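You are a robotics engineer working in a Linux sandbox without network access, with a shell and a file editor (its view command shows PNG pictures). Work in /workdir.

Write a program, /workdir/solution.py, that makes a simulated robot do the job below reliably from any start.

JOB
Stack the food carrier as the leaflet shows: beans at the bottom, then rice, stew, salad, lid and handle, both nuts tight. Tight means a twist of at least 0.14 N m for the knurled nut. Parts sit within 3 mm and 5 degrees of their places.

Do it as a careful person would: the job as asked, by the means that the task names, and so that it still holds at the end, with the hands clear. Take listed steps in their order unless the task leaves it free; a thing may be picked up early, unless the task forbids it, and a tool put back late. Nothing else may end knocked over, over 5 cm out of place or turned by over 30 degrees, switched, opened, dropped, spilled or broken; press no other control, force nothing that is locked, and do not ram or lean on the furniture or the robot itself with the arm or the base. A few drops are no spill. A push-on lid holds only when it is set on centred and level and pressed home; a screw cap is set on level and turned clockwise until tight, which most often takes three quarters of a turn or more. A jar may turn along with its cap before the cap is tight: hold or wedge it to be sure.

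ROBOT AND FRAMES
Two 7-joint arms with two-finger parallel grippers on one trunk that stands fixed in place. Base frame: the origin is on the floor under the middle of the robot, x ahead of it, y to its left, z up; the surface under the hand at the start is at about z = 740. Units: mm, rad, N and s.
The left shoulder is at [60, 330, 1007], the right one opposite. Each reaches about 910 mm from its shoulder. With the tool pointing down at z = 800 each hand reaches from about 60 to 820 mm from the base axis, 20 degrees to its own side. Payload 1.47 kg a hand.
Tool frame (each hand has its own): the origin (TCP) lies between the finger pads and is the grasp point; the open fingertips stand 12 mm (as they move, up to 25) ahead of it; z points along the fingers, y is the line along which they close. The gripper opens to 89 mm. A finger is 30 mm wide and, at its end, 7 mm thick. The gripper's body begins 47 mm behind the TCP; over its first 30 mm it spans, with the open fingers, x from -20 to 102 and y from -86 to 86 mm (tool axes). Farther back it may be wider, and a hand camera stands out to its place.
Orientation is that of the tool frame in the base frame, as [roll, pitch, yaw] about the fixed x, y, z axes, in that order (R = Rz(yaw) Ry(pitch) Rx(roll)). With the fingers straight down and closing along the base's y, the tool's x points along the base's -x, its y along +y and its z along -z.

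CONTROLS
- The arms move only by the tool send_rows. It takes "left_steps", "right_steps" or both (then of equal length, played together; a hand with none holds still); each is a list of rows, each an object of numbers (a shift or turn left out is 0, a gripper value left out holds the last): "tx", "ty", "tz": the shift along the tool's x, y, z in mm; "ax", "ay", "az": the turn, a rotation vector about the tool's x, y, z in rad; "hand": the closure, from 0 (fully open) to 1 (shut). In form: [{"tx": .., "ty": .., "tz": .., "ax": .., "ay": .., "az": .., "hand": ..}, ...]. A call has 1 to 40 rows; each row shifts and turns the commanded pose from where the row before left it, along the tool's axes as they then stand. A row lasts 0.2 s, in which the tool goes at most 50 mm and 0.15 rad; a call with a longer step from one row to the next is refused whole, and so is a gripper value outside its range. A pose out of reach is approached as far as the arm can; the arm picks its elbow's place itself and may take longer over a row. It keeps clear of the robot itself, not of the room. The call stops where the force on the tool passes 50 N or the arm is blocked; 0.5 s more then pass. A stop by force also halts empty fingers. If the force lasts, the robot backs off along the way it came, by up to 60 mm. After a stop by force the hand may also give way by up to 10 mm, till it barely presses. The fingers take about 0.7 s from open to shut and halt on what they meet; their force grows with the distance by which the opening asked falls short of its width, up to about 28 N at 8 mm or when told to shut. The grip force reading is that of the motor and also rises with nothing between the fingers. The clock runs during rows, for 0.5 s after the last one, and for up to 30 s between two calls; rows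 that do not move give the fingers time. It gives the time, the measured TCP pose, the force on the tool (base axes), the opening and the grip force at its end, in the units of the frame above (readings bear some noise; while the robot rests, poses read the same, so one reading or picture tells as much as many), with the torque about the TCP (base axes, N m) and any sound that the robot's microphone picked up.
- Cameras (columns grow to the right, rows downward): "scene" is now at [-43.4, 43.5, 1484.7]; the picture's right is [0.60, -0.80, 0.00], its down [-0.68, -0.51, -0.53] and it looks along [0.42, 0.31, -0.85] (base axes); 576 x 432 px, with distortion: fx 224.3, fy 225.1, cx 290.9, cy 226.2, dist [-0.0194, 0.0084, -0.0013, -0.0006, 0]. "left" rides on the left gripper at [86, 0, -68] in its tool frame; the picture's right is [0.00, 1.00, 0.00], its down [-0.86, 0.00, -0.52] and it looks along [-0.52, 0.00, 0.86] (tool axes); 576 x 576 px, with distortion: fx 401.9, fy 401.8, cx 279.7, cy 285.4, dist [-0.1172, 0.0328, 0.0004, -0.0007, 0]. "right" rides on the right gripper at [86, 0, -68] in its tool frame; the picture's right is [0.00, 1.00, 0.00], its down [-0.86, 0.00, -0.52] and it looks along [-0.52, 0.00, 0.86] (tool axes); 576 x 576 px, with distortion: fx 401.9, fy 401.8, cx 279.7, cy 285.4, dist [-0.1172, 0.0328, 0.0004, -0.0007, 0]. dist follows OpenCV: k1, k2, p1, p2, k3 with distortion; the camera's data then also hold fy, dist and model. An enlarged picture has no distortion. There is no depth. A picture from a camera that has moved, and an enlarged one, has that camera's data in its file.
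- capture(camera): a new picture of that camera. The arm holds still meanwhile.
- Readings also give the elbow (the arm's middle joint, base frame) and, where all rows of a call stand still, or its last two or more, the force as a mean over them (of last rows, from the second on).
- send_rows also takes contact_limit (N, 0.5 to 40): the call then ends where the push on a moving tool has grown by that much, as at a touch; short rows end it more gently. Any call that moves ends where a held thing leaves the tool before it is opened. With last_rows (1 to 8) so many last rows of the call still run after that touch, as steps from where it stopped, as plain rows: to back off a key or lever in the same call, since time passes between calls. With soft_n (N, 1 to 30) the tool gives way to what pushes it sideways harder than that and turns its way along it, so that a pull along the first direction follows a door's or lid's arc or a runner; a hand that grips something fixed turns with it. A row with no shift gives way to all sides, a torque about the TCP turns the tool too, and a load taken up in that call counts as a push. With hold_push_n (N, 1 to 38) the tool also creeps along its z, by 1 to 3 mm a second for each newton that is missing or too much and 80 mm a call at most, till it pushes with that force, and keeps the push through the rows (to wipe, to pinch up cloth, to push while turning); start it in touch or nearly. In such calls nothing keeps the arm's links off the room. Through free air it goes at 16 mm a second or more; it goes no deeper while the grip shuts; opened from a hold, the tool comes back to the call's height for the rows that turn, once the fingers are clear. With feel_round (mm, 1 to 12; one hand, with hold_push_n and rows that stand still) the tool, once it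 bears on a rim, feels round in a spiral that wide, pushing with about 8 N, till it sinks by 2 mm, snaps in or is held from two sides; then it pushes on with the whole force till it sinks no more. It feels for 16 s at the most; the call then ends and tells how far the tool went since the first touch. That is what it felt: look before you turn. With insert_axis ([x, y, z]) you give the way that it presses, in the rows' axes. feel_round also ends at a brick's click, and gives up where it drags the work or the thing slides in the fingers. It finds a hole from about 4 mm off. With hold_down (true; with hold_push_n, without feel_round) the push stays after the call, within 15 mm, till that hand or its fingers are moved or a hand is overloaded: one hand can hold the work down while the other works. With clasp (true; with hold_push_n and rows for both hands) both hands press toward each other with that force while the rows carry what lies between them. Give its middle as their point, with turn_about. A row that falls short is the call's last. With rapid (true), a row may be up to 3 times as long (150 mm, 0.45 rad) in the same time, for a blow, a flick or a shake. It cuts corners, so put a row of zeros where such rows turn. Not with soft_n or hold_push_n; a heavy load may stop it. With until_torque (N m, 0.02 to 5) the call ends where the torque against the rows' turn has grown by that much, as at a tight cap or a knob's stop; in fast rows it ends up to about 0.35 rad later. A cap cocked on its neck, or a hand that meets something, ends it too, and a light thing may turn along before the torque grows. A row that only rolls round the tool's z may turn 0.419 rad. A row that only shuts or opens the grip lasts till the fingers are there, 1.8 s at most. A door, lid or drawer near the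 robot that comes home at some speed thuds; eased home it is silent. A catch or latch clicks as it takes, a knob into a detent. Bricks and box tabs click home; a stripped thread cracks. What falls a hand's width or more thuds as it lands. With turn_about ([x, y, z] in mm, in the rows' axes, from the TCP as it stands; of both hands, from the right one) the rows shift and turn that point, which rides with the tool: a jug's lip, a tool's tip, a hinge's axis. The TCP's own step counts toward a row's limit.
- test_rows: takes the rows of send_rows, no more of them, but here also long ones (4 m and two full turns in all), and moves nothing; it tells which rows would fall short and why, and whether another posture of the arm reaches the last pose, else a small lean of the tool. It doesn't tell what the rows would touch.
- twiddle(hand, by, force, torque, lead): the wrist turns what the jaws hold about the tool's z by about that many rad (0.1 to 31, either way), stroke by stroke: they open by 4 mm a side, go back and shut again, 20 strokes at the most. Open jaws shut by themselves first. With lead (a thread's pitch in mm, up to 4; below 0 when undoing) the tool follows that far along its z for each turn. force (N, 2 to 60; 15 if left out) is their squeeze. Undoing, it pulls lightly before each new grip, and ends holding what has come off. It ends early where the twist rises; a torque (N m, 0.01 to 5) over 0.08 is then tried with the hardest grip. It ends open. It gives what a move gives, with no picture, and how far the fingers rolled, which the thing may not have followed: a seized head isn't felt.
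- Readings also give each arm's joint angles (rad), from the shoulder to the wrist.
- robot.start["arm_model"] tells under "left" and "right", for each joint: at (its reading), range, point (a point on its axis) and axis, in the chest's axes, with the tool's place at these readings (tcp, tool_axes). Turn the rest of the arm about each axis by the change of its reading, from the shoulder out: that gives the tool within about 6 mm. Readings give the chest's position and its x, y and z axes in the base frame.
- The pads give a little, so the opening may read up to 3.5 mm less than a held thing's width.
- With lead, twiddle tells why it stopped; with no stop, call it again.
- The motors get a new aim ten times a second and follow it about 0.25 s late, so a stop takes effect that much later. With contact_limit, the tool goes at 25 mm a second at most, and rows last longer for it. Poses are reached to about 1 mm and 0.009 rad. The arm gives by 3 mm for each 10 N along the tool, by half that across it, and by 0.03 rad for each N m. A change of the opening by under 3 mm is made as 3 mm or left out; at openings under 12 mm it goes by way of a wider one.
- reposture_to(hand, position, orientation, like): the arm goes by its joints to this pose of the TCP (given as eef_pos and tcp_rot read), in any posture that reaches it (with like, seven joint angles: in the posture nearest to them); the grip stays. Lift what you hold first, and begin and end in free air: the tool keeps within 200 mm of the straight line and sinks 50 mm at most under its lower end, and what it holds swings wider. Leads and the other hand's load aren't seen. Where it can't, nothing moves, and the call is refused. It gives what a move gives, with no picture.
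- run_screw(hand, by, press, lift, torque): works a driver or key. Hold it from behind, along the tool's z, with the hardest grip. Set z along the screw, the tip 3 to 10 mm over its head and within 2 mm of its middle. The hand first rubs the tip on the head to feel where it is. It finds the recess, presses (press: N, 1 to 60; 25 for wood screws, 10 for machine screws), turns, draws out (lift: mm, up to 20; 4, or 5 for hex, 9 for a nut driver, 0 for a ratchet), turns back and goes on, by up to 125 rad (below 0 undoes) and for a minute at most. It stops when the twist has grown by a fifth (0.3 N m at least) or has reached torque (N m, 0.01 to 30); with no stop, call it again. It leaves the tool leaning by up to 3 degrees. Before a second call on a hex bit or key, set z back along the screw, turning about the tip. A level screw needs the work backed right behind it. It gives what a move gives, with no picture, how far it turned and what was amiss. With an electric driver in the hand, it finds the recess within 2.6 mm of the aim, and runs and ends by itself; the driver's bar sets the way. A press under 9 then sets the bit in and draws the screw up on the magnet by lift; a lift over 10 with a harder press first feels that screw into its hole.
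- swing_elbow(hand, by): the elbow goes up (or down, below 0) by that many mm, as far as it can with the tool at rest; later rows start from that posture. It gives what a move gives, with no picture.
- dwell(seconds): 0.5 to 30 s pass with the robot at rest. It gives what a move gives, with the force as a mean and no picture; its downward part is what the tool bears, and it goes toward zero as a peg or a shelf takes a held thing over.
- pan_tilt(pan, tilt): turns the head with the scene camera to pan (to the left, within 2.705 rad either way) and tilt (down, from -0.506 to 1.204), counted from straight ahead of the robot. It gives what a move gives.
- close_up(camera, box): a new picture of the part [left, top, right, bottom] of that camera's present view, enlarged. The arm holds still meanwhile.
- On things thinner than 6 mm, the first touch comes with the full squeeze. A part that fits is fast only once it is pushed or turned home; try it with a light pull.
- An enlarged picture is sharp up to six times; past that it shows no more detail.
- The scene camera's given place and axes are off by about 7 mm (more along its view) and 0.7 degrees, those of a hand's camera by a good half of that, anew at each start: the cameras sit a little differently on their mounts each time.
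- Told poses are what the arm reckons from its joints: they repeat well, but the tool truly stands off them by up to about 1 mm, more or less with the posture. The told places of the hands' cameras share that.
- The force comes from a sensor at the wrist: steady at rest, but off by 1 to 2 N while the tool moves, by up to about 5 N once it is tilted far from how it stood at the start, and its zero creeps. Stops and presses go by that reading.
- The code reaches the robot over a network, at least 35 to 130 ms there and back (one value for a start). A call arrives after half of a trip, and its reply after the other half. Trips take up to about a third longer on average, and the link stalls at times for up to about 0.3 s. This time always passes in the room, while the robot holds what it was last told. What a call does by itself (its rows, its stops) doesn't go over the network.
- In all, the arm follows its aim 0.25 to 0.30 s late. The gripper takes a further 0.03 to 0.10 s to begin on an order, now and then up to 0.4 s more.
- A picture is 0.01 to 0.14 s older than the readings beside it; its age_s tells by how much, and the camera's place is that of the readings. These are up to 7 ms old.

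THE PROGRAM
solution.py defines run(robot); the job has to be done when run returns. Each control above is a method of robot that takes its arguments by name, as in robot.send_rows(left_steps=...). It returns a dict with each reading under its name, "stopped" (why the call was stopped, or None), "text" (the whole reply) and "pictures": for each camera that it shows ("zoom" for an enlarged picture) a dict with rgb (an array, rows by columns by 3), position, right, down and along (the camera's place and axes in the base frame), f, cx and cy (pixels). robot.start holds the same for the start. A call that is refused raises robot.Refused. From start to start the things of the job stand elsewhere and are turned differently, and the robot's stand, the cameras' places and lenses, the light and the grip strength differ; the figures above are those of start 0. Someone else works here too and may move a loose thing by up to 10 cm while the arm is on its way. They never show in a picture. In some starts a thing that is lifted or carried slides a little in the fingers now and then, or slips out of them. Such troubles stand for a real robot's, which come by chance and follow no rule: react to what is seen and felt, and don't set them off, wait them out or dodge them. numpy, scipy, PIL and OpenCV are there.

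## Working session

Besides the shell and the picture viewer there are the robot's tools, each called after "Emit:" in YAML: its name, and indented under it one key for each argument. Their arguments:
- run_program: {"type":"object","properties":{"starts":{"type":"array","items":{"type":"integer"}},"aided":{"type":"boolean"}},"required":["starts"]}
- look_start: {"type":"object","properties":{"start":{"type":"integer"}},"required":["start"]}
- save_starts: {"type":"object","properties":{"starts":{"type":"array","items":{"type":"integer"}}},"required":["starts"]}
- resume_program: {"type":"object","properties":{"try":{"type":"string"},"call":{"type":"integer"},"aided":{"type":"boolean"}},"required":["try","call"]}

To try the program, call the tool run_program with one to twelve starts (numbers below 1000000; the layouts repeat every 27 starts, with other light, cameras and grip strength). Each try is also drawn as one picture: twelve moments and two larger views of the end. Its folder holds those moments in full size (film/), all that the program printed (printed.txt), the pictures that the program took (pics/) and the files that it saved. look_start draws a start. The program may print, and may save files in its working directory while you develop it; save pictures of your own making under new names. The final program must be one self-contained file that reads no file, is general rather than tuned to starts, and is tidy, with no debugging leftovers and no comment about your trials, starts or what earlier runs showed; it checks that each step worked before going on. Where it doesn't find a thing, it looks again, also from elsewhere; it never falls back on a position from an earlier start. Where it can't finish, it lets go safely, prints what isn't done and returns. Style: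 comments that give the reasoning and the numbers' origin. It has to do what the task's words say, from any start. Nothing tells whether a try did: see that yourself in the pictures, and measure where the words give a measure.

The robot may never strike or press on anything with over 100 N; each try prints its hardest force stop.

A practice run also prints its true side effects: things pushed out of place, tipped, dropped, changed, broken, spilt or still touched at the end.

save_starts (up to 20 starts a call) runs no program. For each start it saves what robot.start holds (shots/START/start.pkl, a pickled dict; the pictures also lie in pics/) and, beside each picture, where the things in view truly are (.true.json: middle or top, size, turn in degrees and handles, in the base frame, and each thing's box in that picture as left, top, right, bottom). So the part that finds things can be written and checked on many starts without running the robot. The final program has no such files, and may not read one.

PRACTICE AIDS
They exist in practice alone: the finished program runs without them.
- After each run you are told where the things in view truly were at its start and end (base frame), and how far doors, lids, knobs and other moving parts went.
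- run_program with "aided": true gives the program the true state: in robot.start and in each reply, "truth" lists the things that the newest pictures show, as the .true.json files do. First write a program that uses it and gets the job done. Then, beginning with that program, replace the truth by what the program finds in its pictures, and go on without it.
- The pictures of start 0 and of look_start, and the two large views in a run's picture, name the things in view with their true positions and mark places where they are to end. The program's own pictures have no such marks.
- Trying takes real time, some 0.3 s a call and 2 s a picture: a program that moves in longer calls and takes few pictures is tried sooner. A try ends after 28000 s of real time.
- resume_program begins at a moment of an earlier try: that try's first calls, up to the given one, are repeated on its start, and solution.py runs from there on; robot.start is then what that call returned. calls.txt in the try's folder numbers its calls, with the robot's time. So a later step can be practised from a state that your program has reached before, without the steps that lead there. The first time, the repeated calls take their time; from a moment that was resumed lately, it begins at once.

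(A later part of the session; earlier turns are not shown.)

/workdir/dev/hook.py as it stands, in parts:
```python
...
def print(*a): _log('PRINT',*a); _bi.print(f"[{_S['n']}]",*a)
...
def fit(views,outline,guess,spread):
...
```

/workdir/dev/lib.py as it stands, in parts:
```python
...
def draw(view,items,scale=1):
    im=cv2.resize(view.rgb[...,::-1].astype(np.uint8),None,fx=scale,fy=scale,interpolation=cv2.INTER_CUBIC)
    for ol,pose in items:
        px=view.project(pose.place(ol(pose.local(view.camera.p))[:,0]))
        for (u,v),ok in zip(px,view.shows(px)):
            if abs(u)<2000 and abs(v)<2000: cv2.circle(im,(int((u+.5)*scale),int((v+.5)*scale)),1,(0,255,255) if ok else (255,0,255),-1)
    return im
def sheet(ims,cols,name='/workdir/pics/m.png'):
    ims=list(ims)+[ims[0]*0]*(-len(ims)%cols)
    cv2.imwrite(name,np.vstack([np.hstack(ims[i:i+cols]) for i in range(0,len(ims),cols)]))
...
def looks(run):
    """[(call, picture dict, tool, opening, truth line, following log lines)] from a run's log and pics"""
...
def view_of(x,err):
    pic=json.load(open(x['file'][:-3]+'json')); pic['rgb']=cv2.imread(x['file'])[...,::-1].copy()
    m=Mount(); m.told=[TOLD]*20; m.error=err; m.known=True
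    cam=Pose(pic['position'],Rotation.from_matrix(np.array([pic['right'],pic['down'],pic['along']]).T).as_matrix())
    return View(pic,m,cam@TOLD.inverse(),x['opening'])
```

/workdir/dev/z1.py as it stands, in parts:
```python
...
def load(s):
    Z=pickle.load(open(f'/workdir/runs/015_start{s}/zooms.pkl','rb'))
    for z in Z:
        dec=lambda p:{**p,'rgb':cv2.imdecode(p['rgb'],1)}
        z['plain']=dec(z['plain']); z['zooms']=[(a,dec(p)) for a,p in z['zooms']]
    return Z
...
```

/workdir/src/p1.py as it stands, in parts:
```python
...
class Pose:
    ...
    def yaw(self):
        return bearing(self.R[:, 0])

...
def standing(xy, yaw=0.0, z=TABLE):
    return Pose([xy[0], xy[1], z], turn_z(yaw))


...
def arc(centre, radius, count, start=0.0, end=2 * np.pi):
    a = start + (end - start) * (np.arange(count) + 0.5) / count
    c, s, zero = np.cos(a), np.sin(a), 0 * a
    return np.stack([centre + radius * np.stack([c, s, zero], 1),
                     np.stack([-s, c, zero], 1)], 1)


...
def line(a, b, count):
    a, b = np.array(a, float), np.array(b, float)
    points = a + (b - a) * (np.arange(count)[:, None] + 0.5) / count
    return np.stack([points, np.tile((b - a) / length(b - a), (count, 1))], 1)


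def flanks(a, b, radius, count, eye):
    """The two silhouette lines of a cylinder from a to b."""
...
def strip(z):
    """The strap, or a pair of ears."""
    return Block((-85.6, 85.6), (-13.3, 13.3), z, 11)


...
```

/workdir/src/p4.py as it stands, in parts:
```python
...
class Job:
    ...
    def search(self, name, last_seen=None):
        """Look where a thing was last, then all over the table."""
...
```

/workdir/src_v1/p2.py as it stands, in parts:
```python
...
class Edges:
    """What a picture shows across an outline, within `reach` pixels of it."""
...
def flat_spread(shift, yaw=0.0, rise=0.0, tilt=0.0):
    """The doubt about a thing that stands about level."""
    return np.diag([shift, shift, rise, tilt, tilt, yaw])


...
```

View /workdir/pics/m.png

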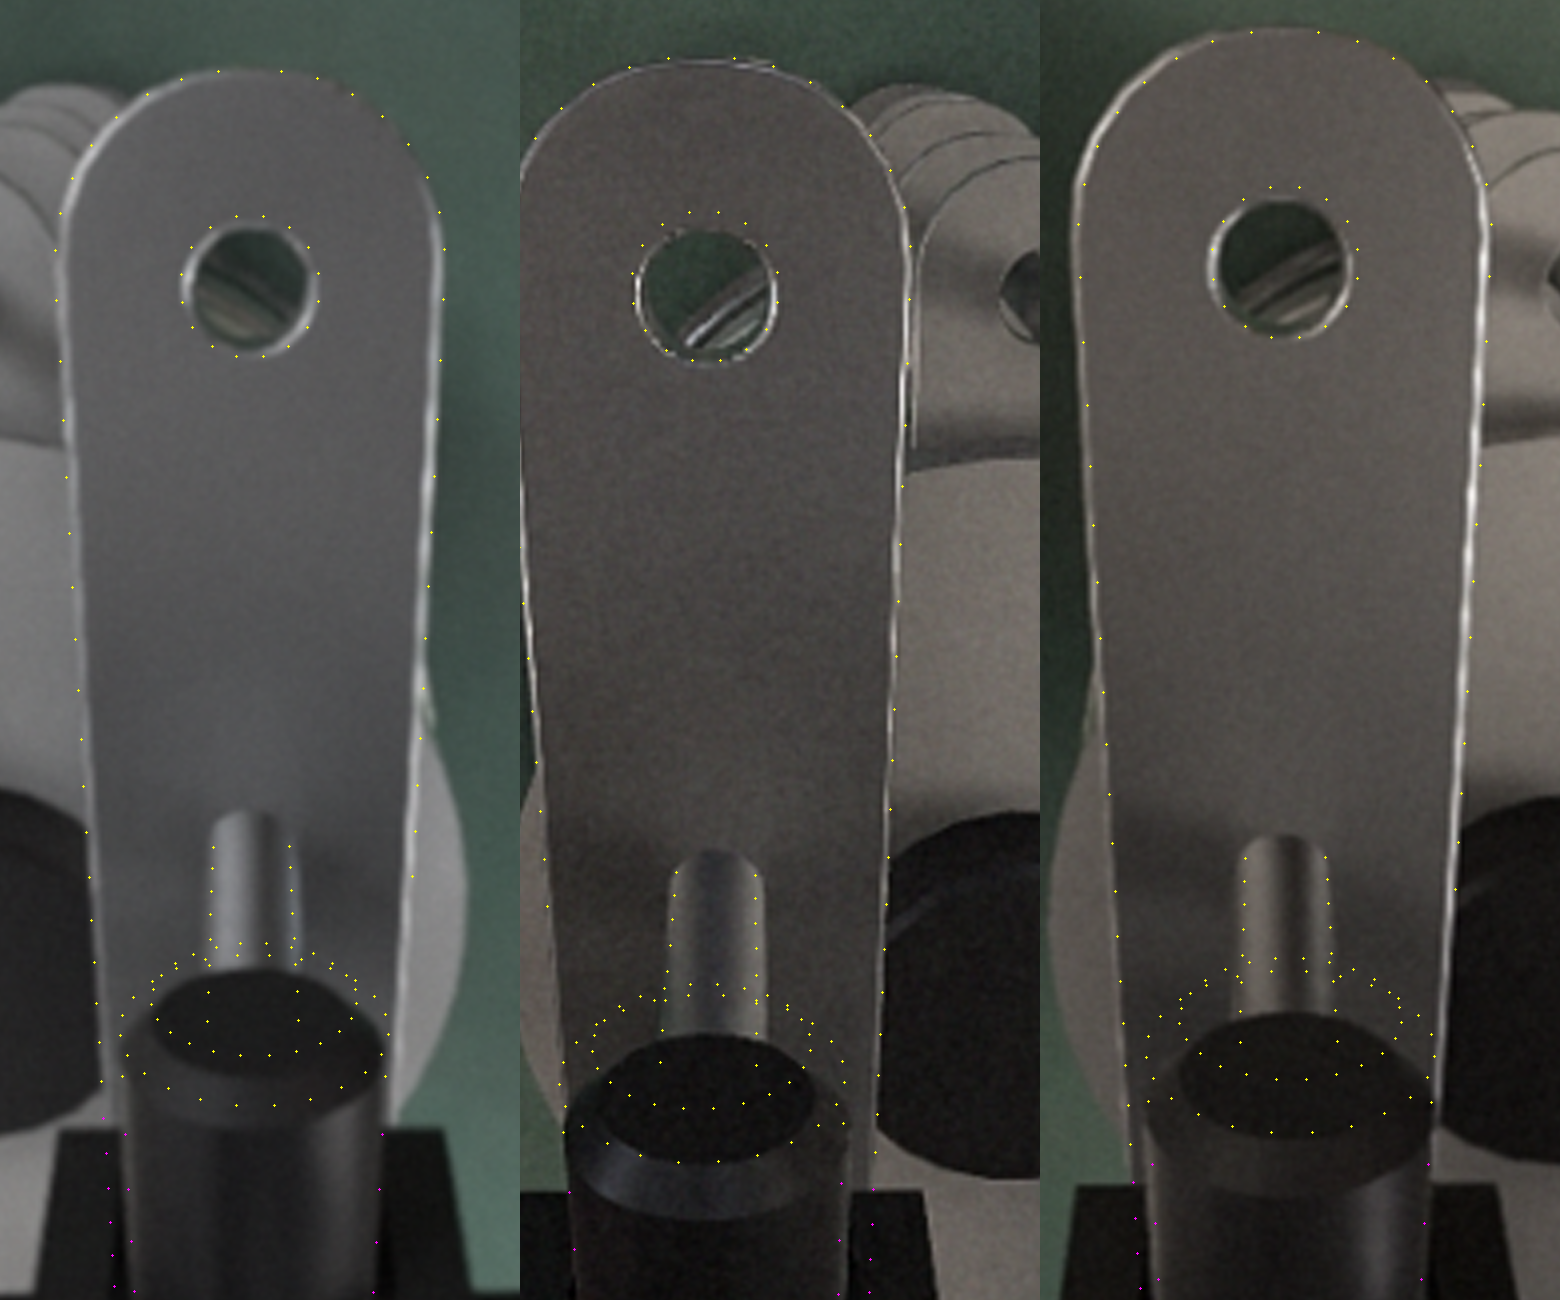

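```bash
cd /workdir/dev && cat > h2.py <<'EOF'
from lib import *
print([ (t['size'],t['foot_top_z']) for t in json.load(open(glob.glob('/workdir/shots/0/pics/*scene.true.json')[0])) if 'handle' in t['name'] or 'nut' in t['name'] or 'lid' in t['name']] if 0 else '')
D=[]
for run in sorted(glob.glob('/workdir/runs/01[45]_start*')):
    run=run.split('/')[-1]
    try: Ls,err=looks(run)
    except Exception as e: print(run,e); continue
    for i,x in enumerate(Ls):
        l=[l for l in x['lines'] if 'fit pick handle' in l]
        if l:
            m=re.search(r'at \[(.*?)\] yaw([-\d.]+)',l[0]); p=np.array(m[1].split(),float)
            D.append([[view_of(Ls[i-1],err),view_of(x,err)],standing(p,np.radians(float(m[2])))]); break
print(len(D))
def ring_x(x,r,n,z,a0=0,a1=2*np.pi):
    a=arc([0,0,0],r,n,a0,a1)[:,:,[2,0,1]]; a[:,0]+=[x,0,z]; return a
def score(ol,which=(0,1)):
    t=0;n=0
    for V,P in D:
        for k in which:
            e=Edges(V[k],ol,P,reach=2)
            if e.count: t+=(e.strength*np.exp(-.5*(e.exact/.6)**2)).max(1).sum(); n+=e.count
    return t/n
def scan(name,f,xs):
    for w in ((0,),(1,)):
        print(name,w,' '.join(f"{x:.1f}:{score(lambda e:f(e,x),w)*100:.0f}" for x in xs))
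for d in D: d[1]=fit(d[0],handle_outline,d[1],flat_spread(1,.01)).pose
near=lambda e,o:o[o[:,0,0]*e[0]>0]
scan('hw',lambda e,x:np.vstack([line([s*45,t*x,5],[s*72,t*x,5],12) for s in(1,-1) for t in (1,-1)]),np.arange(12.2,13.7,.2))
scan('tip',lambda e,x:near(e,np.vstack([arc([s*(x-13),0,5],13,12,-.7+(s<0)*np.pi,.7+(s<0)*np.pi) for s in(1,-1)])),np.arange(84.2,86.5,.3))
scan('fartip',lambda e,x:near(-e,np.vstack([arc([s*(x-13),0,5],13,12,-.7+(s<0)*np.pi,.7+(s<0)*np.pi) for s in(1,-1)])),np.arange(84.2,86.5,.3))
scan('hole',lambda e,x:near(e,np.vstack([arc([s*72,0,5],x,20) for s in(1,-1)])),np.arange(3.9,5.4,.2))
scan('holex',lambda e,x:near(e,np.vstack([arc([s*x,0,5],4.5,20) for s in(1,-1)])),np.arange(71,73.1,.3))
scan('barend',lambda e,x:ring_x(np.sign(e[0])*x,6,20,40,np.pi,2*np.pi),np.arange(35,39.1,.5))
scan('barendtop',lambda e,x:ring_x(np.sign(e[0])*x,6,20,40,0,np.pi),np.arange(35,39.1,.5))
scan('barfar',lambda e,x:ring_x(-np.sign(e[0])*x,8,20,40,.5,np.pi-.5),np.arange(33,39.1,.5))
scan('barr',lambda e,x:flanks([-33,0,40],[33,0,40],x,20,e),np.arange(7.4,8.5,.2))
sheet([draw(d[0][1],[(handle_outline,d[1])],2)[:1000,330:830] for d in D[:4]],4)
EOF
python h2.py; python - <<'EOF'
import json,glob
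for t in json.load(open(glob.glob('/workdir/shots/0/pics/*scene.true.json')[0])) if 1 else []:
    print(t if isinstance(t,str) else {k:v for k,v in t.items() if k!='box'})
EOF
```

```text
15
hw (0,) 12.2:28 12.4:29 12.6:34 12.8:45 13.0:56 13.2:65 13.4:66 13.6:61
hw (1,) 12.2:38 12.4:35 12.6:25 12.8:38 13.0:68 13.2:72 13.4:43 13.6:16
tip (0,) 84.2:5 84.5:9 84.8:16 85.1:30 85.4:44 85.7:51 86.0:44 86.3:31
tip (1,) 84.2:1 84.5:2 84.8:9 85.1:15 85.4:22 85.7:53 86.0:46 86.3:16
fartip (0,) 84.2:4 84.5:8 84.8:13 85.1:21 85.4:30 85.7:37 86.0:41 86.3:42
fartip (1,) 84.2:15 84.5:14 84.8:13 85.1:15 85.4:19 85.7:24 86.0:29 86.3:36
hole (0,) 3.9:51 4.1:41 4.3:31 4.5:25 4.7:22 4.9:22 5.1:22 5.3:20
hole (1,) 3.9:50 4.1:40 4.3:33 4.5:30 4.7:28 4.9:22 5.1:13 5.3:5
holex (0,) 71.0:29 71.3:26 71.6:24 71.9:24 72.2:27 72.5:28 72.8:27
holex (1,) 71.0:37 71.3:30 71.6:20 71.9:26 72.2:35 72.5:30 72.8:22
barend (0,) 35.0:33 35.5:33 36.0:25 36.5:16 37.0:10 37.5:8 38.0:9 38.5:9 39.0:9
barend (1,) 35.0:28 35.5:44 36.0:10 36.5:5 37.0:5 37.5:5 38.0:5 38.5:6 39.0:4
barendtop (0,) 35.0:16 35.5:35 36.0:32 36.5:20 37.0:15 37.5:15 38.0:17 38.5:15 39.0:12
barendtop (1,) 35.0:8 35.5:14 36.0:9 36.5:5 37.0:3 37.5:2 38.0:3 38.5:4 39.0:6
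barfar (0,) 33.0:9 33.5:17 34.0:27 34.5:39 35.0:48 35.5:44 36.0:25 36.5:8 37.0:2 37.5:1 38.0:2 38.5:4 39.0:3
barfar (1,) 33.0:4 33.5:9 34.0:23 34.5:48 35.0:58 35.5:30 36.0:11 36.5:13 37.0:19 37.5:19 38.0:19 38.5:13 39.0:8
barr (0,) 7.4:51 7.6:60 7.8:61 8.0:54 8.2:41 8.4:27
barr (1,) 7.4:10 7.6:33 7.8:63 8.0:61 8.2:31 8.4:10
time_s
things
```

View /workdir/pics/m.png

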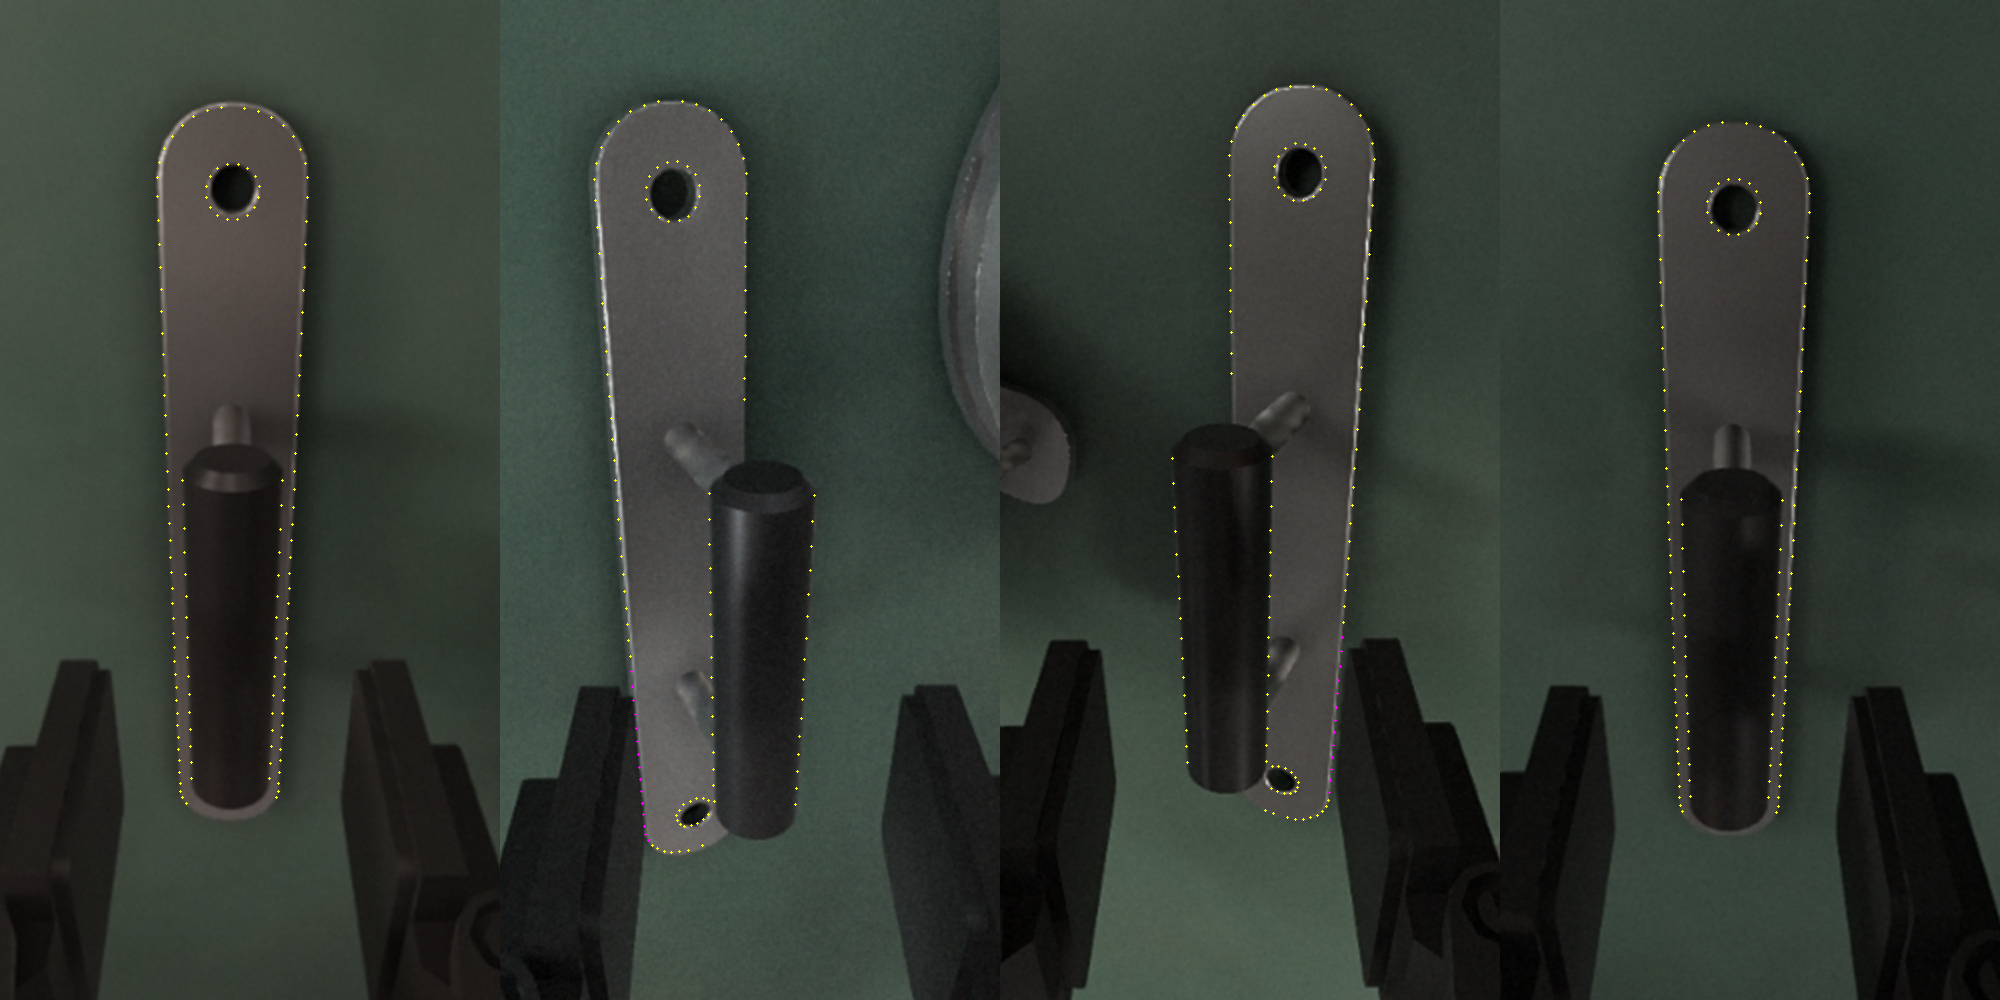

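```bash
cd /workdir && cat > dev/mv.py <<'EOF'
import sys,re,glob,numpy as np
for f in sorted(sum([glob.glob(f'/workdir/runs/{r}_start*/log.txt') for r in sys.argv[1:]],[]),key=lambda f:(f.split('/')[3][:3],int(f.split('start')[1].split('/')[0]))):
    last={}; o=[]; part=None; stage=None; held=False
    for l in open(f):
        m=re.search(r'>> (\w+) ?(.*)',l)
        if m:
            stage=m[1]
            if stage=='assemble': part=m[2].split()[0]
            if stage=='pick': fresh=True
        if ' truth ' in l:
            T=re.findall(r'(\w+)\((-?\d+),(-?\d+),(-?\d+),y(-?\d+),t(\d+)\)',l); nuts=[t for t in T if t[0]=='nut']
            for t in T:
                k=t[0]; p=np.array(t[1:4],float)
                if k=='nut':
                    old=last.get('nuts',[]); d=min([np.linalg.norm(p-q) for q in old]) if len(old)==2 else 0
                else: d=np.linalg.norm(p-last[k]) if k in last else 0; last[k]=p
                if d>12 and (k!=part or (stage=='pick' and not fresh)) and p[2]<742: o.append(f"{l[1:4].strip()}:{stage}/{part} {k} {d:.0f}")
            if len(nuts)==2: last['nuts']=[np.array(t[1:4],float) for t in nuts]
            fresh=False
    if o: print(f.split('/')[3],' | '.join(o))
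EOF
python dev/mv.py 011 014 015; grep -h TWIST runs/015*/log.txt | sed 's/np.float64//g; s/[()]//g; s/0\././g' | cut -c1-260; python - <<'EOF'
import json,glob
for t in json.load(open(glob.glob('/workdir/shots/0/pics/*scene.true.json')[0]))['things']:
    if any(k in t['name'] for k in('handle','nut','lid','bean')): print({k:v for k,v in t.items() if k not in('box','centre')})
EOF
```

```text
011_start13 52:inspect/beans frame 27
014_start13 57:inspect/beans frame 26
015_start38 18:pick/beans beans 61
[637   922] TWIST [.009, -.25, .032, -.24, .049, -.24, .065, -.27, .081, -.33, .105, -.3, .122, -.3, .138, -.27, .159, -.28, .178, -.26, .19, -.24, .208, -.21, .227, -.21, .246, -.2]
[450   640] TWIST [.014, -.16, .031, -.19, .052, -.19, .075, -.19, .091, -.18, .112, -.15, .134, -.14, .153, -.14, .171, -.12, .188, -.08, .206, -.06, .227, -.15, .244, -.19, .263, -.19]
[517   712] TWIST [.014, -.12, .037, -.07, .054, -.09, .072, -.15, .093, -.2, .11, -.24, .128, -.26, .147, -.23, .171, -.25, .187, -.25, .206, -.24, .225, -.23, .245, -.27, .262, -.32]
[491   687] TWIST [.012, -.17, .028, -.2, .045, -.24, .064, -.23, .083, -.24, .103, -.22, .12, -.25, .139, -.22, .16, -.3, .176, -.33, .195, -.37, .216, -.27, .234, -.33, .254, -.32]
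[541   740] TWIST [.015, -.08, .035, -.09, .05, -.14, .069, -.18, .089, -.2, .108, -.23, .125, -.24, .144, -.22, .165, -.23, .185, -.22, .202, -.25, .223, -.22, .237, -.24, .253, -.31]
[450   611] TWIST [.014, -.1, .032, -.13, .049, -.12, .073, -.07, .087, -.09, .108, -.04, .124, -.05, .147, -.11, .161, -.14, .182, -.18, .203, -.21, .218, -.24, .236, -.22, .255, -.23]
[573   785] TWIST [.012, -.1, .031, -.13, .047, -.18, .068, -.21, .085, -.26, .103, -.27, .118, -.32, .136, -.35, .153, -.4, .172, -.41, .2, -.35, .212, -.31, .232, -.32, .253, -.31]
{'name': 'black bean pan', 'size': [170.0, 116.0, 46.0], 'yaw': 95.0, 'tilt': 0, 'foot_top_z': [740.0, 786.0]}
{'name': 'carrying handle', 'size': [172.0, 26.0, 48.0], 'yaw': 98.0, 'tilt': 0, 'foot_top_z': [740.0, 788.0]}
{'name': 'knurled nut', 'size': [25.0, 25.0, 16.0], 'yaw': -106.0, 'tilt': 0, 'foot_top_z': [740.0, 756.0]}
{'name': 'knurled nut', 'size': [25.0, 25.0, 16.0], 'yaw': -41.0, 'tilt': 0, 'foot_top_z': [740.0, 756.0]}
```

```bash
cd /workdir && for f in runs/015*/log.txt; do n=$(grep -n TWIST $f | cut -d: -f1); [ -z "$n" ] && continue; echo $f; sed -n "$((n-17)),$((n+3))p" $f | grep truth | grep -oE '(frame|handle|nut)\([^)]*\)' | tr '\n' ' '; echo; done; n=$(grep -n TWIST runs/015_start30/log.txt | cut -d: -f1); sed -n "$((n-38)),$((n-1))p" runs/015_start30/log.txt | grep -v truth | cut -c1-175; tail -5 runs/015_start30/calls.txt | cut -c1-200; ls runs/015_start30 | grep -v ^ov
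```

```text
runs/015_start29/log.txt
frame(545,536,740,y11,t0) handle(545,535,928,y11,t0) nut(475,522,934,y27,t0) nut(616,549,934,y160,t0) frame(545,536,740,y11,t0) handle(544,535,928,y11,t0) nut(475,522,934,y23,t0) nut(616,549,934,y160,t0) 
runs/015_start30/log.txt
frame(659,396,740,y-82,t0) handle(659,396,928,y98,t0) nut(650,468,934,y-54,t0) nut(668,325,934,y-77,t0) frame(659,396,740,y-83,t0) handle(659,396,928,y98,t0) nut(650,468,934,y-54,t0) nut(668,325,934,y-80,t0) 
runs/015_start31/log.txt
frame(633,421,740,y-102,t0) handle(633,422,928,y79,t0) nut(648,492,934,y62,t0) nut(619,351,934,y-67,t0) frame(633,421,740,y-102,t0) handle(633,422,928,y79,t0) nut(648,492,934,y62,t0) nut(619,351,934,y-73,t0) 
runs/015_start33/log.txt
frame(579,486,740,y-41,t0) handle(578,486,928,y-41,t0) nut(633,439,934,y35,t0) nut(524,534,934,y-81,t0) frame(579,487,740,y-42,t0) handle(578,486,928,y-41,t0) nut(632,439,934,y29,t0) nut(525,534,934,y-82,t0) 
runs/015_start38/log.txt
frame(693,373,740,y-81,t0) handle(693,374,928,y99,t0) nut(704,302,934,y-71,t0) nut(682,444,934,y-58,t0) frame(693,373,740,y-81,t0) handle(693,373,928,y99,t0) nut(704,302,934,y-77,t0) nut(682,444,934,y-58,t0) 
runs/015_start50/log.txt
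frame(705,392,740,y90,t0) handle(705,392,928,y-89,t0) nut(705,320,934,y74,t0) nut(704,464,934,y-44,t0) frame(705,392,740,y90,t0) handle(705,392,928,y-89,t0) nut(705,320,934,y72,t0) nut(704,464,934,y-44,t0) 
runs/015_start51/log.txt
frame(700,392,740,y-81,t0) handle(699,392,928,y99,t0) nut(689,464,934,y29,t0) nut(711,321,934,y-9,t0) frame(700,393,740,y-82,t0) handle(699,392,928,y98,t0) nut(690,464,934,y28,t0) nut(710,321,934,y-10,t0) 
[416   607] send_rows 2  [667.8, 326.1, 963.2] J7 -2.227 F [-0.1, 0.3, -0.3] M [-0.04, 0.0, 0.0] w 29.4 
[418   610] send_rows 13  [668.2, 326.3, 963.9] J7 2.157 F [0.0, 0.1, 0.1] M [0.0, 0.01, -0.01] w 29.4 
[419   610]    fit sight_nut  q0.81 s0.90 at [668.2 325.3 934.9] yaw0.0 tilt0.2 d [-0.3 -0.2 -0.4] [-0.1 -0.1 -0. ] ov138
[420   611] send_rows 1  [668.1, 325.8, 963.9] J7 2.157 F [-0.3, -0.2, 0.0] M [-0.03, 0.05, 0.0] w 24.5 
[421   614] send_rows 40 {'until_torque': 0.2} [668.2, 325.9, 963.7] J7 1.433 F [-0.1, 0.5, 0.2] M [0.01, 0.0, -0.17] w 23.9 row 9: the torque grew by the amount asked; the co
[422   615] send_rows 1  [668.2, 325.8, 963.7] J7 1.433 F [-0.2, 0.1, 0.0] M [-0.01, -0.02, 0.0] w 29.1 
[423   617] send_rows 5  [668.5, 325.7, 963.6] J7 -0.023 F [0.1, 0.3, 0.0] M [-0.04, 0.02, 0.01] w 29.1 
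[425   619] send_rows 7  [668.3, 325.7, 963.6] J7 2.168 F [0.0, 0.4, 0.0] M [-0.04, 0.0, 0.01] w 29.1 
[426   619]    fit sight_nut  q0.86 s0.90 at [668.  325.6 934.9] yaw-0.0 tilt0.4 d [-0.2  0.3 -0. ] [-0.3  0.3 -0. ] ov139
[427   620] send_rows 1  [668.3, 325.6, 963.7] J7 2.168 F [0.2, 0.4, 0.0] M [-0.06, 0.01, 0.0] w 24.8 
[428   621] send_rows 40 {'until_torque': 0.2} [668.3, 325.7, 963.7] J7 2.1 F [0.0, 0.5, 0.2] M [0.0, 0.01, -0.19] w 24.8 row 3: the torque grew by the amount asked; the comma
[429   622] send_rows 1  [668.3, 325.7, 963.6] J7 2.108 F [-0.1, 0.3, 0.2] M [-0.03, 0.0, 0.01] w 30.1 
[430   624] send_rows 7  [668.3, 326.1, 963.4] J7 -0.019 F [0.0, 0.3, -0.3] M [-0.03, 0.0, 0.0] w 30.1 
[432   626] send_rows 7  [668.0, 325.8, 963.1] J7 2.18 F [0.1, 0.4, -0.1] M [-0.04, 0.03, 0.0] w 30.1 
[433   626]    fit sight_nut  q0.83 s0.93 at [668.2 325.4 935. ] yaw-0.0 tilt0.3 d [ 0.3 -0.2  0.1] [-0.2  0.3 -0. ] ov140
[434   627] dwell 0 {'seconds': 0.5} [668.1, 325.8, 963.3] J7 2.178 F [0.3, 0.5, 0.0] M [-0.06, 0.04, 0.01] w 30.1 
[436   628] send_rows 1  [668.1, 325.8, 963.3] J7 2.178 F [0.3, 0.5, 0.1] M [-0.05, 0.03, 0.0] w 24.8 
[437   629] send_rows 1  [668.2, 325.9, 963.3] J7 2.164 F [0.8, 0.5, 0.1] M [-0.13, 0.09, 0.17] w 24.8 
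[438   630] send_rows 1  [668.2, 325.9, 963.3] J7 2.147 F [0.7, 0.0, 0.2] M [-0.04, 0.08, 0.2] w 24.8 
[439   631] send_rows 1  [668.2, 326.0, 963.3] J7 2.126 F [0.9, 0.3, 0.0] M [-0.05, 0.12, 0.2] w 24.8 
[440   632] send_rows 1  [668.1, 326.0, 963.2] J7 2.103 F [0.1, 0.2, 0.1] M [0.01, 0.03, 0.2] w 24.8 
[441   632] send_rows 1  [668.2, 326.0, 963.2] J7 2.087 F [-0.1, 0.0, -0.1] M [0.01, -0.02, 0.19] w 24.8 
[442   633] send_rows 1  [668.2, 326.0, 963.2] J7 2.066 F [0.5, 0.3, 0.2] M [-0.09, 0.06, 0.16] w 24.8 
[443   634] send_rows 1  [668.1, 326.0, 963.2] J7 2.044 F [0.0, 0.4, -0.2] M [-0.02, -0.04, 0.15] w 24.8 
[444   635] send_rows 1  [668.2, 326.0, 963.2] J7 2.025 F [0.3, 0.2, 0.1] M [-0.03, 0.02, 0.15] w 24.8 
[445   636] send_rows 1  [668.1, 326.0, 963.2] J7 2.007 F [0.3, 0.2, 0.0] M [-0.02, 0.04, 0.13] w 24.8 
[446   637] send_rows 1  [668.1, 326.0, 963.2] J7 1.99 F [0.0, 0.4, 0.0] M [-0.03, -0.01, 0.09] w 24.5 
[447   637] send_rows 1  [668.1, 326.0, 963.2] J7 1.972 F [0.0, 0.9, 0.1] M [-0.07, 0.02, 0.07] w 24.5 
[448   638] send_rows 1  [668.1, 326.0, 963.2] J7 1.951 F [0.1, 0.1, 0.0] M [0.03, 0.01, 0.16] w 24.5 
[449   639] send_rows 1  [668.1, 326.0, 963.2] J7 1.934 F [0.3, 0.2, 0.1] M [-0.01, 0.04, 0.2] w 24.5 
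[450   640] send_rows 1  [668.1, 326.0, 963.2] J7 1.915 F [0.7, 0.1, -0.1] M [-0.01, 0.07, 0.2] w 23.9 
451 641.1 s send_rows
452 641.2 s capture
453 642.2 s send_rows
454 643.6 s send_rows
455 647.5 s send_rows
calls.txt
film
film.png
log.txt
pics
printed.txt
solution.py
state_beans.pkl
state_handle.pkl
state_lid.pkl
state_nut1.pkl
state_nut2.pkl
state_rice.pkl
state_salad.pkl
state_stew.pkl
zooms.pkl
```

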